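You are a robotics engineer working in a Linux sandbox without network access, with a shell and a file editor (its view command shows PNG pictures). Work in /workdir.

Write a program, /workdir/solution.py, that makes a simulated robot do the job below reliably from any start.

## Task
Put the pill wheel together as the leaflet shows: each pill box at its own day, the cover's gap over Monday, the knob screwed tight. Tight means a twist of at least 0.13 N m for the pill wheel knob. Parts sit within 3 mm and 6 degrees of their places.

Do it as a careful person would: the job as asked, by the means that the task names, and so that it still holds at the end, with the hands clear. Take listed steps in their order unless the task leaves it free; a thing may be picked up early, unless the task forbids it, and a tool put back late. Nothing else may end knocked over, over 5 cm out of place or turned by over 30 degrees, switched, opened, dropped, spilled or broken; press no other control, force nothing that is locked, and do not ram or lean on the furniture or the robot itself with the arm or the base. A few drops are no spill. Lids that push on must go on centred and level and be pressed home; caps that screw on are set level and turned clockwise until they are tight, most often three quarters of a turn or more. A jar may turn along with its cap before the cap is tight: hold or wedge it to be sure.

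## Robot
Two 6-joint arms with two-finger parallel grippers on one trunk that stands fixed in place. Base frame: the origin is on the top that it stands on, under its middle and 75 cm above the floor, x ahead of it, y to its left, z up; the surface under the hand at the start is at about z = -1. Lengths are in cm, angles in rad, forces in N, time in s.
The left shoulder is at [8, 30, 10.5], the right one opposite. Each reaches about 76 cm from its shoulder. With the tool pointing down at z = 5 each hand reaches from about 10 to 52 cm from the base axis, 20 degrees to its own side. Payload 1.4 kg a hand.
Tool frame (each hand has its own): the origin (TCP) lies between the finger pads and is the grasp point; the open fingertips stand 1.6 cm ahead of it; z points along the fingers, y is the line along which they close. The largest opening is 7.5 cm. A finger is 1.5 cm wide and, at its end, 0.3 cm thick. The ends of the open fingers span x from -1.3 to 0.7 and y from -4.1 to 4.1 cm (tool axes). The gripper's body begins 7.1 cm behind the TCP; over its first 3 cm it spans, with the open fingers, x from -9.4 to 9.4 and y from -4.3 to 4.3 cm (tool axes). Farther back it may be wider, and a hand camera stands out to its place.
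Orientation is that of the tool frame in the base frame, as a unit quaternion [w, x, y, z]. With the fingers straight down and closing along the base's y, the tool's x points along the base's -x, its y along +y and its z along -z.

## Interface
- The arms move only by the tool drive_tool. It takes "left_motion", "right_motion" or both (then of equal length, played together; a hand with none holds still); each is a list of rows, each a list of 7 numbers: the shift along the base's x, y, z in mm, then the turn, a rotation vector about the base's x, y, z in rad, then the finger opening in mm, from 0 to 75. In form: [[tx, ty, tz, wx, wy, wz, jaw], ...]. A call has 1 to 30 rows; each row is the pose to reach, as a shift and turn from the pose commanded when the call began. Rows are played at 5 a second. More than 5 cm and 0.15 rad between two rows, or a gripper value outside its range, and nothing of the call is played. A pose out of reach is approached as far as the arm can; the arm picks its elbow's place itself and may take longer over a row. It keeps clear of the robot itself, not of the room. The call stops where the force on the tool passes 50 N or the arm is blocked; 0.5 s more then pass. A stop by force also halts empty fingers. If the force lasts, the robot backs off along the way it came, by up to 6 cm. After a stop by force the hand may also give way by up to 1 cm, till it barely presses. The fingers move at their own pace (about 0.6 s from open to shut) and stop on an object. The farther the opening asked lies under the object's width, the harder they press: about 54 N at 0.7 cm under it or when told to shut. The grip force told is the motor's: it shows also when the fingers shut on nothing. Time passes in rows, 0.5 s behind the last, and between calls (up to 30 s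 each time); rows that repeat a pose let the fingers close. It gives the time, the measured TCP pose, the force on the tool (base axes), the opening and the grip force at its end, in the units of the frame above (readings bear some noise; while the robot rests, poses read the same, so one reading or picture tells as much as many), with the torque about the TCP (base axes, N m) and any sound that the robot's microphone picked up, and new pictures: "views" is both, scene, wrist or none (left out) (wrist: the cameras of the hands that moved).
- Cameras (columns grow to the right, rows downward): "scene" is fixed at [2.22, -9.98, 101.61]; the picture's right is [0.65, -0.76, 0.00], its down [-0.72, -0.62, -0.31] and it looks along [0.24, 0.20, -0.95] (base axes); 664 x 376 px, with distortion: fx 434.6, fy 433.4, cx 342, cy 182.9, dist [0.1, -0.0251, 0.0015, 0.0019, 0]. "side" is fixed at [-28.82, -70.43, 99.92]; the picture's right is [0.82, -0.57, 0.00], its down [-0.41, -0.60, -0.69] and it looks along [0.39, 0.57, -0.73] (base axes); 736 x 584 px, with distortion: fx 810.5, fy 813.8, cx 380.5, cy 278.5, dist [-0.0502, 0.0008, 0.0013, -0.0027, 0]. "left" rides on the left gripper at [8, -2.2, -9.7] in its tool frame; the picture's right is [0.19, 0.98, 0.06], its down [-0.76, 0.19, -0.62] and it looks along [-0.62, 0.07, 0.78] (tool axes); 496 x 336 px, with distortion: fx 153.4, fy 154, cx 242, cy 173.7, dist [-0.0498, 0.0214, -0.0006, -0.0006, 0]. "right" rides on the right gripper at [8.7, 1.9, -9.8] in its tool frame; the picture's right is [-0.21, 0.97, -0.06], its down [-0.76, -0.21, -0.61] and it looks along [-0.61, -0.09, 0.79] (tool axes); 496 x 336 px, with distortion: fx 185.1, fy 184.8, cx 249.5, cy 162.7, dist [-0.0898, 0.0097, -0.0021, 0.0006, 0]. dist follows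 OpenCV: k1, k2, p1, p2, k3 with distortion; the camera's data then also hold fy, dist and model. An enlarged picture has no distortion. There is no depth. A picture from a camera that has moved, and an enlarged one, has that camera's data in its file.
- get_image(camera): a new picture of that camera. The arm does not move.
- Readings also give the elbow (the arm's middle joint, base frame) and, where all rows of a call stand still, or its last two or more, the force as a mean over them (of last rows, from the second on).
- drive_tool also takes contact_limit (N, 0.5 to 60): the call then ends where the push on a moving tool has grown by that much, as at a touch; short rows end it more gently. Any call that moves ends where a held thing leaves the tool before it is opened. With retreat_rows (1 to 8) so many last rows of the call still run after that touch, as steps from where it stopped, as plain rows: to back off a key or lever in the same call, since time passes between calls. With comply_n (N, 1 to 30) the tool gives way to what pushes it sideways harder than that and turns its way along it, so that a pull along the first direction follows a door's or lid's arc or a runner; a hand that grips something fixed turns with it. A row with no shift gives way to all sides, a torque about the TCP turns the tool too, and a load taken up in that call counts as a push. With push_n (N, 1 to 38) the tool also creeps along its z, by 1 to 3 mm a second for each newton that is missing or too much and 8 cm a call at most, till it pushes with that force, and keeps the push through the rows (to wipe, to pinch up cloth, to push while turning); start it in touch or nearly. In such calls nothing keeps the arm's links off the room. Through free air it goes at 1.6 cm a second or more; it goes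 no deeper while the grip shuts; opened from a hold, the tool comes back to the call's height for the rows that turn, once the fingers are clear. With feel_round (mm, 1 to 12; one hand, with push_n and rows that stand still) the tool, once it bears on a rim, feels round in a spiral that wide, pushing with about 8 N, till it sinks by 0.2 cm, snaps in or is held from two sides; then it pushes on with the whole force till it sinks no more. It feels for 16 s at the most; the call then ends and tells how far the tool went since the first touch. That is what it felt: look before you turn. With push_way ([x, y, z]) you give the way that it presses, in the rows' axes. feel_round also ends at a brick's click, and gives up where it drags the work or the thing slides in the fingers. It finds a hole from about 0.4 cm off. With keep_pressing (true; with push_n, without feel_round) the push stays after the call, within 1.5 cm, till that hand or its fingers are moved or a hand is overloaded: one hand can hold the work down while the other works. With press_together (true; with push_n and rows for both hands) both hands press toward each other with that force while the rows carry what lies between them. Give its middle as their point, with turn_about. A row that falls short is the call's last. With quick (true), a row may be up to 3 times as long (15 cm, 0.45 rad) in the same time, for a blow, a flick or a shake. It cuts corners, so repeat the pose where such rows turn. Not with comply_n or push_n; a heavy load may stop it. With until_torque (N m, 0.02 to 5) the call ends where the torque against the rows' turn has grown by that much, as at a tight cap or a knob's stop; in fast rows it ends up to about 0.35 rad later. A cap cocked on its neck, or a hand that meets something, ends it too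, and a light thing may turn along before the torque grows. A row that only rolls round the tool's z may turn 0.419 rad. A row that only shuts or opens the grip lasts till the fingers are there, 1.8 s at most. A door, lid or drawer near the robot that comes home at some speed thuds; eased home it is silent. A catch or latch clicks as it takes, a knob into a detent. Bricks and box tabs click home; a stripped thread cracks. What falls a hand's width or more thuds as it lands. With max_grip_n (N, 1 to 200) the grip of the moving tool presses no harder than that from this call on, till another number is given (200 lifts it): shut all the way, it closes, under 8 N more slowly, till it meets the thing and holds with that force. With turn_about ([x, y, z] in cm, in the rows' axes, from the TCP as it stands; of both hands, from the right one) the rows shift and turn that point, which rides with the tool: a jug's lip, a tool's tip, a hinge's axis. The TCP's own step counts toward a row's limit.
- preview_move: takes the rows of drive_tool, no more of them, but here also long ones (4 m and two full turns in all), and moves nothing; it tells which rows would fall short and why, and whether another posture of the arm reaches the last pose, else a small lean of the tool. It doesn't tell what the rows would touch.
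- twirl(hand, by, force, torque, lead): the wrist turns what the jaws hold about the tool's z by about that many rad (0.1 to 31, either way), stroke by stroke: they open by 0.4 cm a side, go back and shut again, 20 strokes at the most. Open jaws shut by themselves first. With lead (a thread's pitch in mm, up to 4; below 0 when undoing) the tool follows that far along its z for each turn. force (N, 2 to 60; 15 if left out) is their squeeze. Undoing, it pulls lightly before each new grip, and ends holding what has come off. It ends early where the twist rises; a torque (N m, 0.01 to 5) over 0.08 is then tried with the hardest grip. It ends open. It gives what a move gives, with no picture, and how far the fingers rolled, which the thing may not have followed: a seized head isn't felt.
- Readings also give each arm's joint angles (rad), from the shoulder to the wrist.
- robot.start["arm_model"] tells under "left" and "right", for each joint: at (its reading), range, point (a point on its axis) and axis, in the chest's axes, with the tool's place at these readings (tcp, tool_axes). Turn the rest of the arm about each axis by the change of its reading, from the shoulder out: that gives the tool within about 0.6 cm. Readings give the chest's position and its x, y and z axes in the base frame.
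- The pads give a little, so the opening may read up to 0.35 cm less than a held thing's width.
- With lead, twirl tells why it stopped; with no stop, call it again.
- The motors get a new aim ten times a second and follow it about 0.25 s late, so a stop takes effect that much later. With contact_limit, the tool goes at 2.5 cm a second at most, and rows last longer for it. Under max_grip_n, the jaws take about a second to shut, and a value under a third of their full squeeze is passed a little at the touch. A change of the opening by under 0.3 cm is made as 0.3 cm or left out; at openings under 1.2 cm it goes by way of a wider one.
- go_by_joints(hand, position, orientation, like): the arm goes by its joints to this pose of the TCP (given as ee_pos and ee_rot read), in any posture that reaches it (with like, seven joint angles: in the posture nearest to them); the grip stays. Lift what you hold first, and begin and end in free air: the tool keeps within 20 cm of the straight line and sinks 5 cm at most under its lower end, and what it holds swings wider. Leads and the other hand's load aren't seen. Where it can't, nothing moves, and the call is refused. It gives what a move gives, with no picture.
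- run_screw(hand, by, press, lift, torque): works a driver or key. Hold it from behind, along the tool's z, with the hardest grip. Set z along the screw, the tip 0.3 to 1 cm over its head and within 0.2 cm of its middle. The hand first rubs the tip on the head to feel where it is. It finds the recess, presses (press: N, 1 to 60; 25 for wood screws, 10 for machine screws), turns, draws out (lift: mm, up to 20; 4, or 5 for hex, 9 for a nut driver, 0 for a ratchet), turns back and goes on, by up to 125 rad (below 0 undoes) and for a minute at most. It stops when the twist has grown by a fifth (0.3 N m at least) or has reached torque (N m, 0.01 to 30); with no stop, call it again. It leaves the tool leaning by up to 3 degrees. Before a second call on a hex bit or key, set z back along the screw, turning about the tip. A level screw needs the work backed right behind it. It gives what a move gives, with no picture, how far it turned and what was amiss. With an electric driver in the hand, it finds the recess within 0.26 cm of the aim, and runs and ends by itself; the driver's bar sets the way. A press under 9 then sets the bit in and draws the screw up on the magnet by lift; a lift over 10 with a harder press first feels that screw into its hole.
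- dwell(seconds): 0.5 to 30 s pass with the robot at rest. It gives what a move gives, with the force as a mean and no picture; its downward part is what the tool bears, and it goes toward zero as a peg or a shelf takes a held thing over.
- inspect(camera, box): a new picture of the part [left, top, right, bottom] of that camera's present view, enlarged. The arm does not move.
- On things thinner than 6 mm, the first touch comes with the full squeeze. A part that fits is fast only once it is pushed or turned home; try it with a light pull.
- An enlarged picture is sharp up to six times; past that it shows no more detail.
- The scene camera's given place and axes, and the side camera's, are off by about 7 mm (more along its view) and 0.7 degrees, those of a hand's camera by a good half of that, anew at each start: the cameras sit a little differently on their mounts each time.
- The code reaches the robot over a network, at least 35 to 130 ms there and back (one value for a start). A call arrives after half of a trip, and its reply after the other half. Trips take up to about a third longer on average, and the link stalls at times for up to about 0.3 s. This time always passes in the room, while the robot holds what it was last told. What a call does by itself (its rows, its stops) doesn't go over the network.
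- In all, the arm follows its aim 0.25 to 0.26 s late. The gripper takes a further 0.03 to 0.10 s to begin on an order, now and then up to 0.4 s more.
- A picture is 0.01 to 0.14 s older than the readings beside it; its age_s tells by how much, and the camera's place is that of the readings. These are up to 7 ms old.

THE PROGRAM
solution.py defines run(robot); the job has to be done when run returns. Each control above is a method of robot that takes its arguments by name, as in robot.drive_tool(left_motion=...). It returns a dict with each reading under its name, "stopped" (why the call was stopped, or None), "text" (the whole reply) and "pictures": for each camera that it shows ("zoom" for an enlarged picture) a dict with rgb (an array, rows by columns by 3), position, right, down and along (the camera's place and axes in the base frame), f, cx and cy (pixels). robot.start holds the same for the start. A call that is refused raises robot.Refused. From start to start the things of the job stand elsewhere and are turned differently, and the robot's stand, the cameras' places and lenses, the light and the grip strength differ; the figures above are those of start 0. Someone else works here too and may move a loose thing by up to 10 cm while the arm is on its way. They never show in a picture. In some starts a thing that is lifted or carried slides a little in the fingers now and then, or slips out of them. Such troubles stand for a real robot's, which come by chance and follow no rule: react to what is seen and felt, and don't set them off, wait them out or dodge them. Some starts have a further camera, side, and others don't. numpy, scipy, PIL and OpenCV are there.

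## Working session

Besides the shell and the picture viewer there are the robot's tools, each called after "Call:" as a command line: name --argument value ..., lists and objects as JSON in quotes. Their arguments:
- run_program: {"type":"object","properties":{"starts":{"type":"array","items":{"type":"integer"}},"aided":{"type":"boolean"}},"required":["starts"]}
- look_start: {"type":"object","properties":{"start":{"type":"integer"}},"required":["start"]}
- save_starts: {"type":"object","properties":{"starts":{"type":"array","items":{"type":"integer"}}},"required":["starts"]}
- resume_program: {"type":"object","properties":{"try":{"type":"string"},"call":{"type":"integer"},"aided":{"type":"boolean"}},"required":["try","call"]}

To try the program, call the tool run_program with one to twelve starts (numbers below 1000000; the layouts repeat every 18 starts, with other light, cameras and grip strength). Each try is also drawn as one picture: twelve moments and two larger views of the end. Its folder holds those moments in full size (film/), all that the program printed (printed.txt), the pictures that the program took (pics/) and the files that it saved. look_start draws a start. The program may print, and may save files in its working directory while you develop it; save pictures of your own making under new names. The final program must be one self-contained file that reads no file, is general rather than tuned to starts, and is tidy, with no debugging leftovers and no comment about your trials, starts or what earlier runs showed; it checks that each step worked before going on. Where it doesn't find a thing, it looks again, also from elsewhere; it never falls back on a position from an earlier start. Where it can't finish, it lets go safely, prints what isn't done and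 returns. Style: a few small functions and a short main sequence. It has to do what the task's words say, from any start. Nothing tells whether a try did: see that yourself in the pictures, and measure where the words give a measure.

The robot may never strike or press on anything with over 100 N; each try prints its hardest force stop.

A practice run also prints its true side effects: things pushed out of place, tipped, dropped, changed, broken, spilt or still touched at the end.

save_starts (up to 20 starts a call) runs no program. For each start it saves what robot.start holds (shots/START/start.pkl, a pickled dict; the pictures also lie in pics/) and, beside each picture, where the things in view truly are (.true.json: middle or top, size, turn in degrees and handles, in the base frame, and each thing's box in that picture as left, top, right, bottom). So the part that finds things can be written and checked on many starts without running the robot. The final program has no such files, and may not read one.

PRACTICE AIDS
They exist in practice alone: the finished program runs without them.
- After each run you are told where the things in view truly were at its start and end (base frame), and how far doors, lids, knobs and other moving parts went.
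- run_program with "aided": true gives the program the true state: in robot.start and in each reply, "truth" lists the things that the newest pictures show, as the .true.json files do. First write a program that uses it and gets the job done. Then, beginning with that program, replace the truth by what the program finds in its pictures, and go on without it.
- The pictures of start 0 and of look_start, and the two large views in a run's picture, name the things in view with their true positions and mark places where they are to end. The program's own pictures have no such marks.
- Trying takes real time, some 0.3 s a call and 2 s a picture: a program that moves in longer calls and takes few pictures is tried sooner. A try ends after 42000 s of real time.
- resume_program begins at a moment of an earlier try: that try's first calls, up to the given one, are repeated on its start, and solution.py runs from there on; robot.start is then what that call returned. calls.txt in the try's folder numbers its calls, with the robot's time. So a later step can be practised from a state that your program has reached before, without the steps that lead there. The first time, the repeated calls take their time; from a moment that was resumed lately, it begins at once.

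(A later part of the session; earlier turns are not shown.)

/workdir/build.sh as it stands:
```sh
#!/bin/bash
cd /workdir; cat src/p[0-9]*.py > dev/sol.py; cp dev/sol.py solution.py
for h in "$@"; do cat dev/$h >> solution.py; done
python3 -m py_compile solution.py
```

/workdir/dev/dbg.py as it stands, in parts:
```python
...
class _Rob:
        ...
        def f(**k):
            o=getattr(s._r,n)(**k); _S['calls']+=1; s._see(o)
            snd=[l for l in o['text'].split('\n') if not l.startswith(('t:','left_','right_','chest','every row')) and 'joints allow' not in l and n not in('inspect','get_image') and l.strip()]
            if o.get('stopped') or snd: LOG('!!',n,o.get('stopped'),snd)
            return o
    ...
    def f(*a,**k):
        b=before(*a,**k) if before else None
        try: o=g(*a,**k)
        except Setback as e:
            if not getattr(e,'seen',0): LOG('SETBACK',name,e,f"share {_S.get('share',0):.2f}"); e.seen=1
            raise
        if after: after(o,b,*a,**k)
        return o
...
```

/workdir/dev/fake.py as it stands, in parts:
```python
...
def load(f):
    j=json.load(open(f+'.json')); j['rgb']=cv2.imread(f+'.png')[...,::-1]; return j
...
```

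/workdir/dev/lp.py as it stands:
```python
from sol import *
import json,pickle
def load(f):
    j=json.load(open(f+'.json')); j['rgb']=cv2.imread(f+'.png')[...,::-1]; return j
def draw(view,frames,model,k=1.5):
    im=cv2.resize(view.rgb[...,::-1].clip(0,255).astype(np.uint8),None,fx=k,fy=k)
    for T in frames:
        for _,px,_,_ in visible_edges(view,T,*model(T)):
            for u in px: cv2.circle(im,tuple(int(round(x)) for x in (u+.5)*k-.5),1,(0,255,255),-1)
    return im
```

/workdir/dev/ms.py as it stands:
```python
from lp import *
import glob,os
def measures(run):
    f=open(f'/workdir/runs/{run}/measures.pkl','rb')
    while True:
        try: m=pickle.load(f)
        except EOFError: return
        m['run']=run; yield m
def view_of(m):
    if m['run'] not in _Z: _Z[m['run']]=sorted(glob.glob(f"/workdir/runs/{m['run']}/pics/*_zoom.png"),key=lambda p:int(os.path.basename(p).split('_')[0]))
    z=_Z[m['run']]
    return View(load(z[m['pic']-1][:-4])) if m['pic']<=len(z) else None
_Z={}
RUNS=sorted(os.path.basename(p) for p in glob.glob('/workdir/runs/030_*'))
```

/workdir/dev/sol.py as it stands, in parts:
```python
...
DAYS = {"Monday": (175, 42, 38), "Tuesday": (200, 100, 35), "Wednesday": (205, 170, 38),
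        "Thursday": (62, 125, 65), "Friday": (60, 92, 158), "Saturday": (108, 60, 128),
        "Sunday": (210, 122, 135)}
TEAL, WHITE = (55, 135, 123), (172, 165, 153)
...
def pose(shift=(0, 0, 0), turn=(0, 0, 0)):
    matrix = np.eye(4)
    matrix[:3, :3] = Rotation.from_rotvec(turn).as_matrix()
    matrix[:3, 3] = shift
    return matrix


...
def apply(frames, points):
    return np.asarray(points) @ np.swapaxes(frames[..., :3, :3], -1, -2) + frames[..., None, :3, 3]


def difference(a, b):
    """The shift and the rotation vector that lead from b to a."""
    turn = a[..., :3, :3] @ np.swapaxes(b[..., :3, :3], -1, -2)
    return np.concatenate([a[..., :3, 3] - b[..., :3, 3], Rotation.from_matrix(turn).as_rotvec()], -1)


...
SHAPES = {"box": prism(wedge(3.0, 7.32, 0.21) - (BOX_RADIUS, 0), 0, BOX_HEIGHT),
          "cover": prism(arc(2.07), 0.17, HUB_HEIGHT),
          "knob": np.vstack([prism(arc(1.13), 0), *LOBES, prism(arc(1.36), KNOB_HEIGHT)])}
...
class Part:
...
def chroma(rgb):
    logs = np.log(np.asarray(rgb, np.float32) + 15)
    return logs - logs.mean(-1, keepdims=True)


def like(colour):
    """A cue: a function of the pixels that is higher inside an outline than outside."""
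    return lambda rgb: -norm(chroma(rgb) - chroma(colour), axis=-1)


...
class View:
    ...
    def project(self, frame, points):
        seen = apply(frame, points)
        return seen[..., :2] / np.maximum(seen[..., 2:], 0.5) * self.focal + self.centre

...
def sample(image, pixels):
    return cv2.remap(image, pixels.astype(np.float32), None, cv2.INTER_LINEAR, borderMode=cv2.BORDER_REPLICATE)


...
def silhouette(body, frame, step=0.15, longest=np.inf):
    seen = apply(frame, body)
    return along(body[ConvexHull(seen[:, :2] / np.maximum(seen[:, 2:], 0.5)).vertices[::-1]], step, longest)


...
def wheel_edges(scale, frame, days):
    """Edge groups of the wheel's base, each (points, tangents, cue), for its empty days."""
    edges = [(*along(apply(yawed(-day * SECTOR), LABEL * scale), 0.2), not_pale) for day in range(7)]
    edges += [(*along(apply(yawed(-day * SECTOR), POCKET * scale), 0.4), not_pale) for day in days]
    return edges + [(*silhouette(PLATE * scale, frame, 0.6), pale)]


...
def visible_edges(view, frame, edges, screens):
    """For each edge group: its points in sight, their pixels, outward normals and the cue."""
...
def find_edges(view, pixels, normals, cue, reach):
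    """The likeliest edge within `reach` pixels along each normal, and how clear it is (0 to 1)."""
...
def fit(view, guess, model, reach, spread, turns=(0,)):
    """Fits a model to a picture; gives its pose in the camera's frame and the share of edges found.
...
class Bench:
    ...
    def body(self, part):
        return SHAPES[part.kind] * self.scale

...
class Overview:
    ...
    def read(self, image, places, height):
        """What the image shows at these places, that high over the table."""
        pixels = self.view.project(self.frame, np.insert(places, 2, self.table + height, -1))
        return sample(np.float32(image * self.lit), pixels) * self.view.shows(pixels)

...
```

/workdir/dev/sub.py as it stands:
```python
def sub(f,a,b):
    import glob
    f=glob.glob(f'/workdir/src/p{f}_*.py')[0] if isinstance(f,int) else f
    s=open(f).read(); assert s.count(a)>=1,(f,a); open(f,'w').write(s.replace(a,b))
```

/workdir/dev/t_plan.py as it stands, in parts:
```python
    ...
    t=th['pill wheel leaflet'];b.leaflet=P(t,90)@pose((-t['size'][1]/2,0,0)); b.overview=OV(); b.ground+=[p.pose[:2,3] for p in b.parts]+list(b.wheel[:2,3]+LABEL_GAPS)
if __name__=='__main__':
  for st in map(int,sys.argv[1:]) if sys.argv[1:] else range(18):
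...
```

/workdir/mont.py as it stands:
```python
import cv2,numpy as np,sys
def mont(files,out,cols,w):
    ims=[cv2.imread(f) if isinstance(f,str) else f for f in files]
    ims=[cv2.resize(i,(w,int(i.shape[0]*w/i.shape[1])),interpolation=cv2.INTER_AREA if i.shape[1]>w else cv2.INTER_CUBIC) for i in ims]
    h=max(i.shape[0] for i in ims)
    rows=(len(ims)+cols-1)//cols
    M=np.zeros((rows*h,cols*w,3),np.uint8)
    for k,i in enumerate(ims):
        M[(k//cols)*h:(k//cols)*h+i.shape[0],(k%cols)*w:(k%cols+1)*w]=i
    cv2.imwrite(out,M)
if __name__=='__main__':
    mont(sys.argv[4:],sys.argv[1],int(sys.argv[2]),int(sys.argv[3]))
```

```bash
cd /workdir/runs; ls 030_start101/film 030_start101/pics | head -24 | tr '\n' ' '
```

```text
030_start101/film: 00_0s.png 01_42s.png 02_83s.png 03_134s.png 04_199s.png 05_278s.png 06_384s.png 07_531s.png 08_694s.png 09_857s.png 10_1002s.png 11_1140s.png  030_start101/pics: 000_left.json 000_left.png 000_right.json 000_right.png 000_scene.json 000_scene.png 000_side.json 000_side.png 012_zoom.json # notes (dev only)
```

View /workdir/runs/030_start101/film.png

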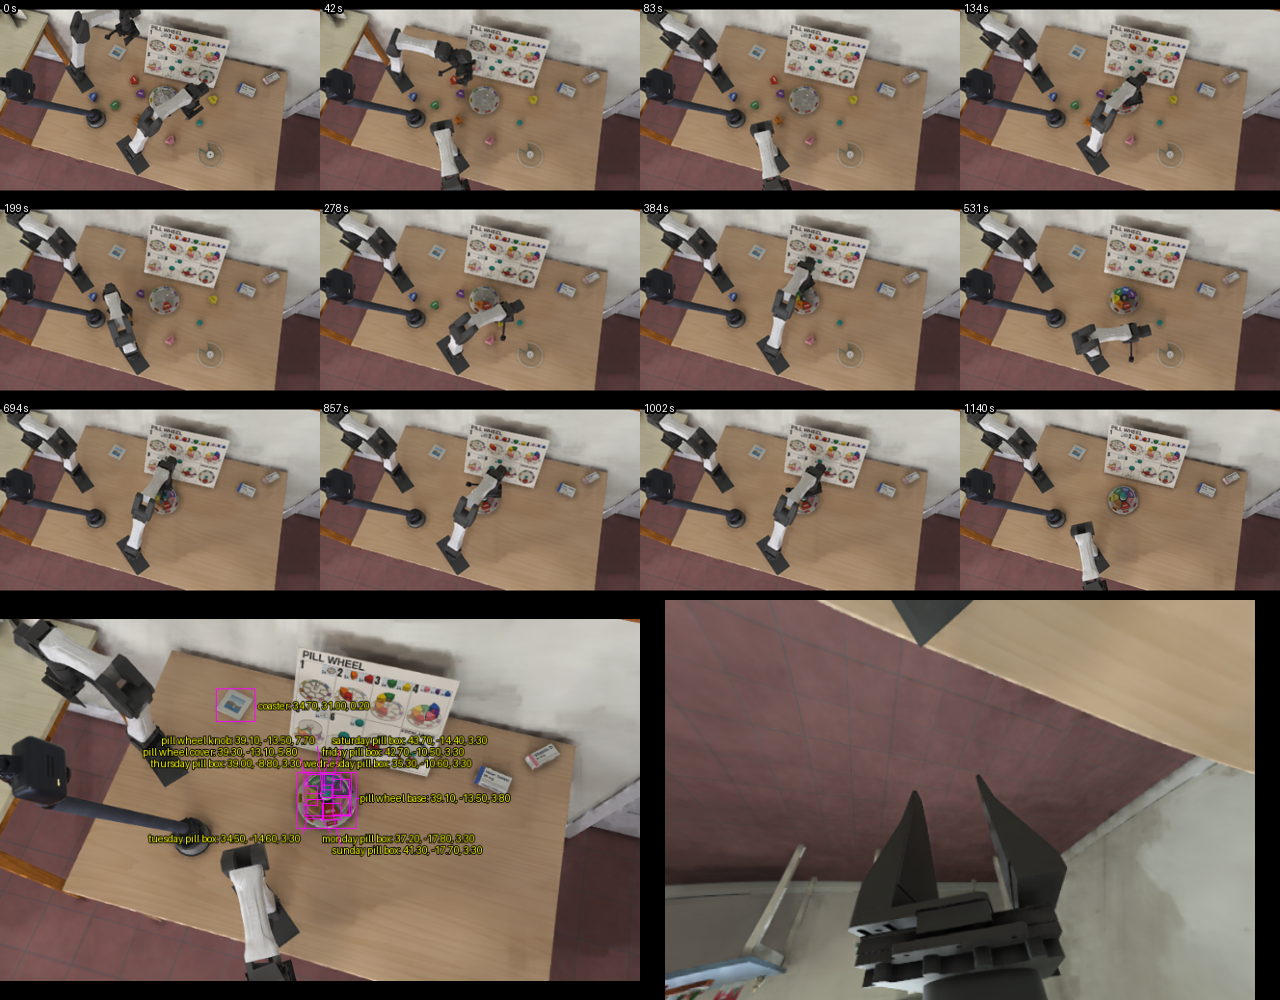

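```bash
cd /workdir/dev; cat > t_cue.py <<'E'
from ms import *
import sys
from multiprocessing import Pool
def refit(m,v,edges):
    start,fits=m['start'],[]; reach,spread,turns=m['args']
    model=lambda f:(edges(f),[np.float64(b) for b in m['screens']]+[apply(f,b) for b in m['bodies']])
    for farther in np.array([0,-0.5,0.5])*reach/norm(start[:3,3]):
        fits.append(fit(v,pose(farther*start[:3,3])@start,model,reach,spread,turns))
        if fits[-1][1]>0.75: break
    return max(fits,key=lambda e:e[1])
def inner(v,frame,body):
    c=body.mean(0); px=v.project(frame,np.vstack([c+(body-c)*s for s in(.15,.3,.45,.6)]))
    return np.median(sample(v.rgb,px[None])[0],0)
def likec(c): return lambda rgb:-norm(chroma(rgb)-c,axis=-1)
def variants(m,v):
    name,kind,col,sc=m['what']; body=SHAPES['box']*sc
    n=chroma(col); s=chroma(inner(v,m['start'],body))
    d=s-n; cl=n+d*min(1,0.2/norm(d))
    cues={'nom':likec(n),'meas':likec(s),'clip':likec(cl),'half':likec((n+s)/2)}
    if name[:3]=='Sun': cues['mag']=like((210,110,150))
    return {k:(lambda f,c=c:[(*silhouette(body,f),c)]) for k,c in cues.items()}
def job(run):
    out=[]
    for m in measures(run):
        if m['what'][1]!='box' or m['what'][0][:3] not in sys.argv[1]: continue
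        v=view_of(m)
        out.append(dict(run=run,call=m['call'],day=m['what'][0][:3],eye=m['eye'],args=m['args'],res={k:refit(m,v,e) for k,e in variants(m,v).items()}))
    return out
if __name__=='__main__':
    cv2.setNumThreads(1)
    with Pool(2) as p: out=sum(p.map(job,RUNS,1),[])
    pickle.dump(out,open(sys.argv[2],'wb'))
E
export OMP_NUM_THREADS=1 OPENBLAS_NUM_THREADS=1; time timeout 560 python3 t_cue.py Sun /tmp/cueSun.pkl
```

```text
real	3m5.732s
user	3m44.221s
sys	0m1.323s
```

```bash
cd /workdir/dev; cat > t_cue2.py <<'E'
from ms import *
import sys
out=sum([pickle.load(open(f,'rb')) for f in sys.argv[1:]],[])
keys=list(out[0]['res'])
pres=[o for o in out if max(r[1] for r in o['res'].values())>0.6]
print(len(out),len(pres))
for k in keys:
    s=np.array([o['res'][k][1] for o in pres if k in o['res']]); print(k,np.round(np.percentile(s,[0,2,5,10,25,50]),2),(s<0.55).sum())
print('weak or disagreeing:')
n=0
for o in out:
    r=o['res']; d={k:norm(difference(r[k][0],r['clip'][0])[:3])*10 for k in r}
    if r['clip'][1]<0.72 or (r['nom'][1]>0.55 and max(d.values())>1.2):
        if max(x[1] for x in r.values())<0.3: continue
        n+=1
        if n<70: print(o['run'][9:],o['call'],o['day'],o['eye'][0],o['args'][0],len(o['args'][2]),*[f"{k} {r[k][1]:.2f}/{d[k]:.1f}" for k in r])
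E
python3 t_cue2.py /tmp/cueSun.pkl
```

```text
214 160
nom [0.24 0.28 0.3  0.34 0.51 0.86] 42
meas [0.02 0.61 0.75 0.8  0.9  0.97] 2
clip [0.02 0.61 0.75 0.8  0.9  0.97] 2
half [0.02 0.61 0.74 0.8  0.9  0.97] 2
mag [0.57 0.63 0.68 0.79 0.89 0.97] 0
weak or disagreeing:
101 356 Sun r 1.2 3 nom 0.93/0.4 meas 0.93/0.0 clip 0.93/0.0 half 0.94/0.4 mag 0.79/3.7
101 365 Sun r 0.6 3 nom 0.62/8.4 meas 0.71/0.0 clip 0.71/0.0 half 0.64/8.4 mag 0.57/8.3
101 368 Sun r 0.6 3 nom 0.74/1.8 meas 0.96/0.0 clip 0.96/0.0 half 0.89/0.0 mag 0.68/7.8
107 424 Sun r 0.8 3 nom 0.81/2.9 meas 0.94/0.0 clip 0.94/0.0 half 0.89/0.1 mag 0.85/0.1
107 448 Sun r 1.2 3 nom 0.66/1.2 meas 0.80/0.0 clip 0.80/0.0 half 0.81/0.4 mag 0.68/1.8
116 348 Sun r 1.6 5 nom 0.60/0.1 meas 0.59/0.0 clip 0.59/0.0 half 0.60/0.1 mag 0.61/0.1
116 350 Sun r 0.8 3 nom 0.50/0.0 meas 0.47/0.0 clip 0.47/0.0 half 0.49/0.0 mag 0.54/0.0
116 377 Sun r 1.6 5 nom 0.61/0.1 meas 0.57/0.0 clip 0.57/0.0 half 0.60/0.1 mag 0.63/0.2
116 379 Sun r 0.8 3 nom 0.55/0.3 meas 0.54/0.0 clip 0.54/0.0 half 0.54/0.1 mag 0.58/0.2
116 386 Sun r 0.8 3 nom 0.69/0.2 meas 0.34/0.0 clip 0.34/0.0 half 0.51/0.3 mag 0.82/0.1
42 302 Sun l 1.2 3 nom 0.88/0.1 meas 0.89/0.0 clip 0.89/0.0 half 0.89/0.1 mag 0.74/3.8
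46 71 Sun r 0.8 53 nom 0.62/4.1 meas 0.99/0.0 clip 0.99/0.0 half 0.99/0.0 mag 0.99/0.0
46 364 Sun l 1.6 5 nom 0.41/31.5 meas 0.02/0.0 clip 0.02/0.0 half 0.02/8.4 mag 1.00/31.7
46 372 Sun s 0.6 3 nom 0.29/8.6 meas 0.50/0.7 clip 0.19/0.0 half 0.29/8.6 mag 0.26/8.6
46 379 Sun s 0.6 3 nom 0.29/8.7 meas 0.50/1.2 clip 0.18/0.0 half 0.29/9.4 mag 0.27/8.7
46 384 Sun s 0.6 3 nom 0.29/0.0 meas 0.50/8.4 clip 0.29/0.0 half 0.29/0.0 mag 0.27/0.5
46 393 Sun s 0.6 3 nom 0.29/2.9 meas 0.51/8.5 clip 0.29/0.0 half 0.29/3.1 mag 0.26/2.9
46 398 Sun r 0.6 3 nom 0.41/1.0 meas 0.41/5.5 clip 0.42/0.0 half 0.41/0.4 mag 0.39/3.7
46 402 Sun s 0.6 3 nom 0.29/3.0 meas 0.50/8.9 clip 0.29/0.0 half 0.29/2.9 mag 0.26/3.0
46 407 Sun r 0.8 53 nom 0.64/5.0 meas 0.96/0.0 clip 0.96/0.0 half 0.96/0.0 mag 0.96/0.0
46 447 Sun s 0.6 3 nom 0.29/8.7 meas 0.50/0.8 clip 0.20/0.0 half 0.29/9.0 mag 0.27/8.7
46 454 Sun s 0.6 3 nom 0.29/9.3 meas 0.50/3.2 clip 0.17/0.0 half 0.29/9.2 mag 0.27/9.3
46 459 Sun s 0.6 3 nom 0.29/9.2 meas 0.50/3.0 clip 0.17/0.0 half 0.29/8.9 mag 0.27/9.2
46 468 Sun s 0.6 3 nom 0.27/8.7 meas 0.51/0.9 clip 0.23/0.0 half 0.23/0.0 mag 0.25/9.0
46 473 Sun r 0.6 3 nom 0.46/2.6 meas 0.53/1.4 clip 0.49/0.0 half 0.48/0.2 mag 0.47/2.3
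46 477 Sun s 0.6 3 nom 0.29/1.3 meas 0.50/8.3 clip 0.29/0.0 half 0.29/1.0 mag 0.25/1.7
46 495 Sun s 0.6 3 nom 0.29/9.3 meas 0.51/3.2 clip 0.25/0.0 half 0.23/3.0 mag 0.27/9.4
46 502 Sun s 0.6 3 nom 0.29/8.9 meas 0.50/4.3 clip 0.19/0.0 half 0.29/9.0 mag 0.29/8.9
46 507 Sun s 0.6 3 nom 0.29/8.6 meas 0.50/0.9 clip 0.19/0.0 half 0.29/8.7 mag 0.27/8.6
46 516 Sun s 0.6 3 nom 0.29/8.7 meas 0.51/3.2 clip 0.23/0.0 half 0.21/3.0 mag 0.27/9.1
46 521 Sun r 0.6 3 nom 0.41/6.4 meas 0.45/7.4 clip 0.42/0.0 half 0.42/6.7 mag 0.40/5.5
46 525 Sun s 0.6 3 nom 0.29/0.2 meas 0.49/8.5 clip 0.29/0.0 half 0.29/0.1 mag 0.26/0.1
46 543 Sun s 0.6 3 nom 0.29/8.7 meas 0.50/1.1 clip 0.17/0.0 half 0.29/8.7 mag 0.29/8.7
46 550 Sun s 0.6 3 nom 0.29/9.4 meas 0.49/3.2 clip 0.17/0.0 half 0.17/0.0 mag 0.25/9.4
46 555 Sun s 0.6 3 nom 0.29/1.2 meas 0.51/9.0 clip 0.29/0.0 half 0.29/0.0 mag 0.29/1.2
46 564 Sun s 0.6 3 nom 0.29/8.6 meas 0.50/3.1 clip 0.26/0.0 half 0.27/0.0 mag 0.25/9.2
46 569 Sun r 0.6 3 nom 0.40/7.4 meas 0.47/1.1 clip 0.44/0.0 half 0.43/0.1 mag 0.39/7.2
46 573 Sun s 0.6 3 nom 0.29/0.0 meas 0.50/8.5 clip 0.29/0.0 half 0.29/0.0 mag 0.26/3.0
46 591 Sun r 0.8 3 nom 0.52/5.6 meas 0.42/0.0 clip 0.42/0.0 half 0.51/5.4 mag 0.42/17.9
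46 615 Sun s 0.6 3 nom 0.17/5.4 meas 0.31/1.4 clip 0.13/0.0 half 0.14/2.9 mag 0.16/5.9
46 622 Sun s 0.6 3 nom 0.17/6.8 meas 0.31/2.0 clip 0.14/0.0 half 0.16/3.2 mag 0.17/6.2
46 627 Sun s 0.6 3 nom 0.19/5.5 meas 0.32/2.9 clip 0.13/0.0 half 0.11/0.2 mag 0.07/5.7
46 636 Sun s 0.6 3 nom 0.18/5.5 meas 0.31/1.5 clip 0.17/0.0 half 0.16/0.1 mag 0.13/5.8
49 351 Sun r 0.8 3 nom 0.78/1.5 meas 0.77/0.0 clip 0.77/0.0 half 0.78/1.5 mag 0.76/3.4
49 367 Sun r 1.2 3 nom 0.74/0.0 meas 0.74/0.0 clip 0.74/0.0 half 0.74/0.0 mag 0.78/12.2
50 398 Sun r 1.2 3 nom 0.84/0.0 meas 0.84/0.0 clip 0.84/0.0 half 0.84/0.0 mag 0.85/2.7
```

```bash
cd /workdir/dev; python3 - <<'E'
s=open('t_cue.py').read()
a=s.index('def variants'); b=s.index('def job')
s=s[:a]+'''def near(v,frame,body,col,part):
    c=body.mean(0); px=v.project(frame,np.vstack([c+(body-c)*s for s in(.2,.4,.6,.8)]))
    rgb=sample(v.rgb,px[None])[0]
    return np.median(rgb[np.argsort(-like(col)(rgb))[:len(rgb)//part]],0)
def variants(m,v):
    name,kind,col,sc=m['what']; body=SHAPES['box']*sc
    n=chroma(col); s=chroma(inner(v,m['start'],body))
    d=s-n; cl=n+d*min(1,0.2/norm(d))
    if name[:3]=='Sun': col=(210,110,150)
    c=like(near(v,m['start'],body,col,2)); c3=like(near(v,m['start'],body,col,3))
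    cues={'nom':likec(n),'clip':likec(cl),'near2':c,'near3':c3,'gain':lambda rgb:1.6*c3(rgb)}
    return {k:(lambda f,c=c:[(*silhouette(body,f),c)]) for k,c in cues.items()}
'''+s[b:]
open('t_cue.py','w').write(s)
s=open('t_cue2.py').read()
s=s.replace("if max(x[1] for x in r.values())<0.3: continue","if max(x[1] for x in r.values())<0.4: continue")
open('t_cue2.py','w').write(s)
E
export OMP_NUM_THREADS=1 OPENBLAS_NUM_THREADS=1; time timeout 560 python3 t_cue.py Sun /tmp/cueSun.pkl; python3 t_cue2.py /tmp/cueSun.pkl
```

```text
214 162
nom [0.24 0.28 0.3  0.34 0.51 0.85] 43
clip [0.02 0.55 0.74 0.79 0.89 0.97] 4
near2 [0.33 0.58 0.74 0.79 0.9  0.97] 3
near3 [0.33 0.58 0.74 0.8  0.9  0.97] 2
gain [0.72 0.75 0.78 0.84 0.91 0.98] 0
weak or disagreeing:
101 365 Sun r 0.6 3 nom 0.62/8.4 clip 0.71/0.0 near2 0.69/8.7 near3 0.69/8.8 gain 0.82/0.1
101 368 Sun r 0.6 3 nom 0.74/1.8 clip 0.96/0.0 near2 0.96/0.0 near3 0.96/0.0 gain 0.97/0.0
107 424 Sun r 0.8 3 nom 0.81/2.9 clip 0.94/0.0 near2 0.95/0.0 near3 0.95/0.0 gain 0.95/0.0
116 49 Sun s 0.8 53 nom 0.98/0.4 clip 0.97/0.0 near2 0.98/0.2 near3 0.97/0.1 gain 1.00/1.2
116 348 Sun r 1.6 5 nom 0.60/0.1 clip 0.59/0.0 near2 0.59/0.0 near3 0.59/0.1 gain 0.75/0.1
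116 350 Sun r 0.8 3 nom 0.50/0.0 clip 0.47/0.0 near2 0.47/0.0 near3 0.47/0.0 gain 0.75/0.0
116 377 Sun r 1.6 5 nom 0.61/0.1 clip 0.57/0.0 near2 0.57/0.1 near3 0.58/0.1 gain 0.78/0.1
116 379 Sun r 0.8 3 nom 0.55/0.3 clip 0.54/0.0 near2 0.54/0.0 near3 0.55/0.0 gain 0.72/0.1
116 386 Sun r 0.8 3 nom 0.69/0.2 clip 0.34/0.0 near2 0.33/0.0 near3 0.33/0.0 gain 0.73/0.1
46 71 Sun r 0.8 53 nom 0.62/4.1 clip 0.99/0.0 near2 0.99/0.0 near3 0.99/0.0 gain 0.99/0.0
46 364 Sun l 1.6 5 nom 0.41/31.5 clip 0.02/0.0 near2 0.99/31.6 near3 1.00/31.7 gain 1.00/31.7
46 372 Sun s 0.6 3 nom 0.29/8.6 clip 0.19/0.0 near2 0.50/0.7 near3 0.50/0.7 gain 0.51/2.7
46 379 Sun s 0.6 3 nom 0.29/8.7 clip 0.18/0.0 near2 0.50/1.2 near3 0.50/1.2 gain 0.51/2.9
46 384 Sun s 0.6 3 nom 0.29/0.0 clip 0.29/0.0 near2 0.50/8.4 near3 0.50/8.4 gain 0.50/8.5
46 393 Sun s 0.6 3 nom 0.29/2.9 clip 0.29/0.0 near2 0.50/10.2 near3 0.50/8.9 gain 0.50/8.5
46 398 Sun r 0.6 3 nom 0.41/1.0 clip 0.42/0.0 near2 0.42/5.5 near3 0.41/3.7 gain 0.48/0.1
46 402 Sun s 0.6 3 nom 0.29/3.0 clip 0.29/0.0 near2 0.50/8.9 near3 0.50/8.9 gain 0.50/8.9
46 407 Sun r 0.8 53 nom 0.64/5.0 clip 0.96/0.0 near2 0.96/0.0 near3 0.96/0.0 gain 0.96/0.0
46 447 Sun s 0.6 3 nom 0.29/8.7 clip 0.20/0.0 near2 0.50/0.8 near3 0.50/0.8 gain 0.51/2.7
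46 454 Sun s 0.6 3 nom 0.29/9.3 clip 0.17/0.0 near2 0.50/3.2 near3 0.50/3.1 gain 0.51/3.0
46 459 Sun s 0.6 3 nom 0.29/9.2 clip 0.17/0.0 near2 0.50/3.0 near3 0.50/3.0 gain 0.51/3.0
46 468 Sun s 0.6 3 nom 0.27/8.7 clip 0.23/0.0 near2 0.51/0.9 near3 0.51/0.9 gain 0.51/0.9
46 473 Sun r 0.6 3 nom 0.46/2.6 clip 0.49/0.0 near2 0.52/1.5 near3 0.49/0.4 gain 0.57/8.0
46 477 Sun s 0.6 3 nom 0.29/1.3 clip 0.29/0.0 near2 0.50/8.3 near3 0.50/8.3 gain 0.51/8.9
46 495 Sun s 0.6 3 nom 0.29/9.3 clip 0.25/0.0 near2 0.51/3.2 near3 0.51/3.2 gain 0.51/3.2
46 502 Sun s 0.6 3 nom 0.29/8.9 clip 0.19/0.0 near2 0.50/4.3 near3 0.50/4.3 gain 0.51/2.7
46 507 Sun s 0.6 3 nom 0.29/8.6 clip 0.19/0.0 near2 0.50/0.9 near3 0.51/2.8 gain 0.51/1.0
46 516 Sun s 0.6 3 nom 0.29/8.7 clip 0.23/0.0 near2 0.51/0.7 near3 0.51/0.7 gain 0.51/3.3
46 521 Sun r 0.6 3 nom 0.41/6.4 clip 0.42/0.0 near2 0.44/0.4 near3 0.44/0.3 gain 0.50/10.5
46 525 Sun s 0.6 3 nom 0.29/0.2 clip 0.29/0.0 near2 0.50/9.2 near3 0.50/8.5 gain 0.51/9.4
46 543 Sun s 0.6 3 nom 0.29/8.7 clip 0.17/0.0 near2 0.50/1.1 near3 0.50/1.1 gain 0.50/1.1
46 550 Sun s 0.6 3 nom 0.29/9.4 clip 0.17/0.0 near2 0.49/3.2 near3 0.49/3.2 gain 0.49/3.2
46 555 Sun s 0.6 3 nom 0.29/1.2 clip 0.29/0.0 near2 0.51/9.0 near3 0.50/8.3 gain 0.51/9.0
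46 564 Sun s 0.6 3 nom 0.29/8.6 clip 0.26/0.0 near2 0.50/3.1 near3 0.51/0.8 gain 0.51/3.1
46 569 Sun r 0.6 3 nom 0.40/7.4 clip 0.44/0.0 near2 0.46/1.1 near3 0.47/1.2 gain 0.47/2.8
46 573 Sun s 0.6 3 nom 0.29/0.0 clip 0.29/0.0 near2 0.50/8.5 near3 0.50/8.5 gain 0.51/8.5
46 591 Sun r 0.8 3 nom 0.52/5.6 clip 0.42/0.0 near2 0.50/5.6 near3 0.53/5.6 gain 0.55/5.5
49 351 Sun r 0.8 3 nom 0.78/1.5 clip 0.77/0.0 near2 0.77/0.0 near3 0.75/1.2 gain 0.80/0.0
real	3m10.705s
user	3m46.362s
sys	0m1.019s
```

```bash
cd /workdir; rm -rf /tmp/src_030; cp -r src /tmp/src_030; cat dev/sub.py; PYTHONPATH=dev:$PYTHONPATH python3 - <<'E'
from sub import sub
sub(1,'"Sunday": (210, 122, 135)}','"Sunday": (210, 115, 143)}')
sub(2,'''    return lambda rgb: -norm(chroma(rgb) - chroma(colour), axis=-1)''','''    return lambda rgb: -0.6 * norm(chroma(rgb) - chroma(colour), axis=-1) / norm(chroma(colour))''')
sub(2,'''def part_edges(part, scale, frame):
    return {"box": box_edges, "cover": cover_edges, "knob": knob_edges}[part.kind](scale, frame, part.colour)
''','''def shade(view, frame, body, colour):
    """How a body of about that colour shows in this picture; the colour itself where it doesn't show."""
    inside = np.linspace(body.mean(0), body, 6)[1:-1]
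    rgb = sample(view.rgb, view.project(frame, inside)).reshape(-1, 3)
    shown = np.median(rgb[np.argsort(-like(colour)(rgb))[:len(rgb) // 3]], 0)
    return shown if like(colour)(shown) > -0.42 else colour


def part_edges(part, scale, view, frame):
    colour = shade(view, frame, SHAPES[part.kind] * scale, part.colour)
    return {"box": box_edges, "cover": cover_edges, "knob": knob_edges}[part.kind](scale, frame, colour)
''')
sub(4,"return edges(frame), screens +","return edges(view, frame), screens +")
sub(4,"lambda frame: wheel_edges(bench.scale, frame, days),","lambda _, frame: wheel_edges(bench.scale, frame, days),")
sub(4,"lambda frame: part_edges(part, bench.scale, frame),","partial(part_edges, part, bench.scale),")
E
./build.sh dbg.py; cd dev; cat > t_re.py <<'E'
from ms import *
import sys
from multiprocessing import Pool
from t_cue import refit
def edges_of(m,v):
    name,kind,col,sc=m['what']
    if kind=='wheel': return lambda f:wheel_edges(sc,f,col)
    return partial(part_edges,Part(name,kind,DAYS.get(name.split()[0],TEAL)),sc,v)
def job(run):
    out=[]
    for m in measures(run):
        if m['what'][1] not in sys.argv[1]: continue
        v=view_of(m); f,s=refit(m,v,edges_of(m,v))
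        out.append(dict(run=run,call=m['call'],day=m['what'][0][:3],eye=m['eye'],args=m['args'],old=(m['found'],m['share']),new=(f,s),start=m['start']))
    return out
if __name__=='__main__':
    cv2.setNumThreads(1)
    with Pool(2) as p: out=sum(p.map(job,RUNS,1),[])
    pickle.dump(out,open(sys.argv[2],'wb'))
    for day in sorted({o['day'] for o in out}):
        pres=[o for o in out if o['day']==day and max(o['old'][1],o['new'][1])>0.58]
        print(day,len(pres),*[np.round(np.percentile([o[k][1] for o in pres],[0,2,10,50]),2) for k in('old','new')])
    for o in out:
        d=norm(difference(o['old'][0],o['new'][0])[:3])*10
        if 0.42<o['new'][1]<0.66 or (o['old'][1]>0.55 and d>1.2):
            print(o['run'][9:],o['call'],o['day'],o['eye'][0],o['args'][0],o['args'][1][3],f"{o['old'][1]:.2f} {o['new'][1]:.2f} d {d:.1f} from guess",*[f"{norm(difference(o[k][0],o['start'])[:3])*10:.1f}" for k in('old','new')])
E
export OMP_NUM_THREADS=1 OPENBLAS_NUM_THREADS=1; time timeout 560 python3 t_re.py box /tmp/re_box.pkl | tail -70
```

```text
def sub(f,a,b):
    import glob
    f=glob.glob(f'/workdir/src/p{f}_*.py')[0] if isinstance(f,int) else f
    s=open(f).read(); assert s.count(a)>=1,(f,a); open(f,'w').write(s.replace(a,b))
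Fri 110 [0.55 0.76 0.84 0.94] [0.66 0.78 0.84 0.94]
Mon 95 [0.76 0.76 0.84 0.96] [0.76 0.77 0.87 0.96]
Sat 95 [0.77 0.79 0.85 0.93] [0.77 0.79 0.84 0.94]
Sun 162 [0.24 0.28 0.34 0.85] [0.68 0.73 0.84 0.97]
Thu 104 [0.67 0.74 0.78 0.9 ] [0.67 0.76 0.79 0.91]
Tue 107 [0.56 0.64 0.76 0.92] [0.54 0.66 0.76 0.93]
Wed 111 [0.62 0.73 0.8  0.94] [0.61 0.7  0.76 0.93]
101 79 Mon r 1.2 0.1 0.76 0.90 d 1.9 from guess 3.3 2.4
101 102 Tue s 0.8 0.01 0.57 0.57 d 0.0 from guess 8.1 8.1
101 135 Tue r 1.2 0.1 0.72 0.76 d 2.5 from guess 6.2 4.4
101 246 Thu r 1.2 0.1 0.83 0.86 d 2.4 from guess 0.8 2.5
101 365 Sun r 0.6 0.03 0.62 0.83 d 8.3 from guess 7.1 1.7
101 368 Sun r 0.6 0.03 0.74 0.97 d 1.8 from guess 1.7 0.7
107 135 Wed l 0.8 0.03 0.98 0.89 d 1.8 from guess 0.4 1.4
107 137 Wed l 0.8 0.03 0.96 0.87 d 1.3 from guess 0.4 1.7
107 424 Sun r 0.8 0.03 0.81 0.95 d 2.9 from guess 3.2 0.4
107 451 Mon r 0.6 0.03 0.86 0.79 d 1.6 from guess 1.2 1.6
107 452 Tue r 0.6 0.03 0.66 0.74 d 5.6 from guess 5.4 0.5
107 454 Thu r 0.6 0.03 0.80 0.76 d 4.5 from guess 4.0 1.0
111 42 Fri s 0.8 0.01 0.55 0.66 d 9.1 from guess 3.0 9.8
111 247 Thu r 0.8 0.03 0.82 0.80 d 1.7 from guess 1.3 0.5
112 312 Sun r 0.8 0.03 0.76 0.68 d 1.6 from guess 0.5 1.1
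116 410 Fri r 0.6 0.03 0.84 0.86 d 1.9 from guess 3.0 2.7
15 95 Mon r 1.2 0.1 0.89 0.88 d 1.7 from guess 1.3 0.8
15 100 Tue r 0.8 0.01 0.65 0.54 d 0.2 from guess 1.5 1.5
15 311 Sat r 0.6 0.03 0.92 0.95 d 2.1 from guess 0.9 2.8
46 39 Mon s 0.8 0.01 0.85 1.00 d 2.0 from guess 9.7 9.3
46 43 Fri s 0.8 0.01 1.00 0.98 d 1.4 from guess 8.1 9.3
46 71 Sun r 0.8 0.01 0.62 0.99 d 4.1 from guess 4.1 7.3
46 194 Wed r 1.2 0.1 0.81 0.79 d 3.7 from guess 5.2 1.5
46 197 Wed r 1.6 0.15 0.74 0.69 d 4.6 from guess 1.8 5.1
46 199 Wed r 0.8 0.15 0.68 0.64 d 0.0 from guess 2.2 2.2
46 222 Wed r 1.2 0.1 0.81 0.80 d 3.2 from guess 4.2 1.2
46 225 Wed r 1.6 0.15 0.62 0.61 d 6.3 from guess 3.7 3.5
46 407 Sun r 0.8 0.01 0.64 0.96 d 5.0 from guess 4.1 7.5
46 473 Sun r 0.6 0.03 0.46 0.49 d 3.4 from guess 3.5 6.8
46 591 Sun r 0.8 0.03 0.52 0.53 d 0.2 from guess 11.4 11.5
49 43 Tue s 0.8 0.01 0.56 0.81 d 3.5 from guess 11.5 9.4
49 45 Thu s 0.8 0.01 0.58 0.58 d 0.0 from guess 6.1 6.1
49 99 Thu s 0.8 0.01 0.58 0.58 d 0.0 from guess 6.1 6.1
49 351 Sun r 0.8 0.03 0.78 0.86 d 1.6 from guess 1.1 0.6
49 371 Tue r 0.6 0.03 0.63 0.73 d 9.9 from guess 8.4 1.5
49 373 Thu r 0.6 0.03 0.77 0.81 d 3.5 from guess 1.4 4.0
49 379 Tue r 0.6 0.03 0.64 0.62 d 0.4 from guess 2.8 2.5
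50 115 Tue l 0.8 0.03 0.80 0.65 d 0.0 from guess 1.2 1.2
real	2m27.173s
user	4m33.184s
sys	0m11.616s
```

```bash
cd /workdir/dev; cat > t_show.py <<'E'
from t_re import *
import sys
want=[tuple(a.split('/')) for a in sys.argv[1:]]; fs=[]
for r,c in want:
    m=next(m for m in measures(r if '_' in r else '030_start'+r) if m['call']==int(c)); v=view_of(m); e=edges_of(m,v); f,s=refit(m,v,e)
    model=lambda f:(e(f),[np.float64(b) for b in m['screens']]+[apply(f,b) for b in m['bodies']])
    im=cv2.resize(v.rgb[...,::-1].clip(0,255).astype(np.uint8),None,fx=1.5,fy=1.5)
    for _,px,n,cue in visible_edges(v,f,*model(f)):
        t,cl=find_edges(v,px,n,cue,2.0); ok=(cl>.3)&(abs(((t-px)*n).sum(1))<max(2.0,.06*v.focal/f[2,3])/2)
        for u,o in zip(px,ok): cv2.circle(im,tuple(int(round(x)) for x in (u+.5)*1.5-.5),2,(0,255,0) if o else (255,0,0),-1)
    cv2.putText(im,f"{r}/{c} {s:.2f}",(5,25),0,.8,(0,0,255),2); fs.append(f'/tmp/s{len(fs)}.jpg'); cv2.imwrite(fs[-1],im)
os.system(f"python3 ../mont.py ../v/a.jpg 3 530 {' '.join(fs)}")
E
python3 t_show.py 15/100 50/115 107/135 46/194 46/222 49/373 49/379 49/45 112/312
```

```text
(no output)
```

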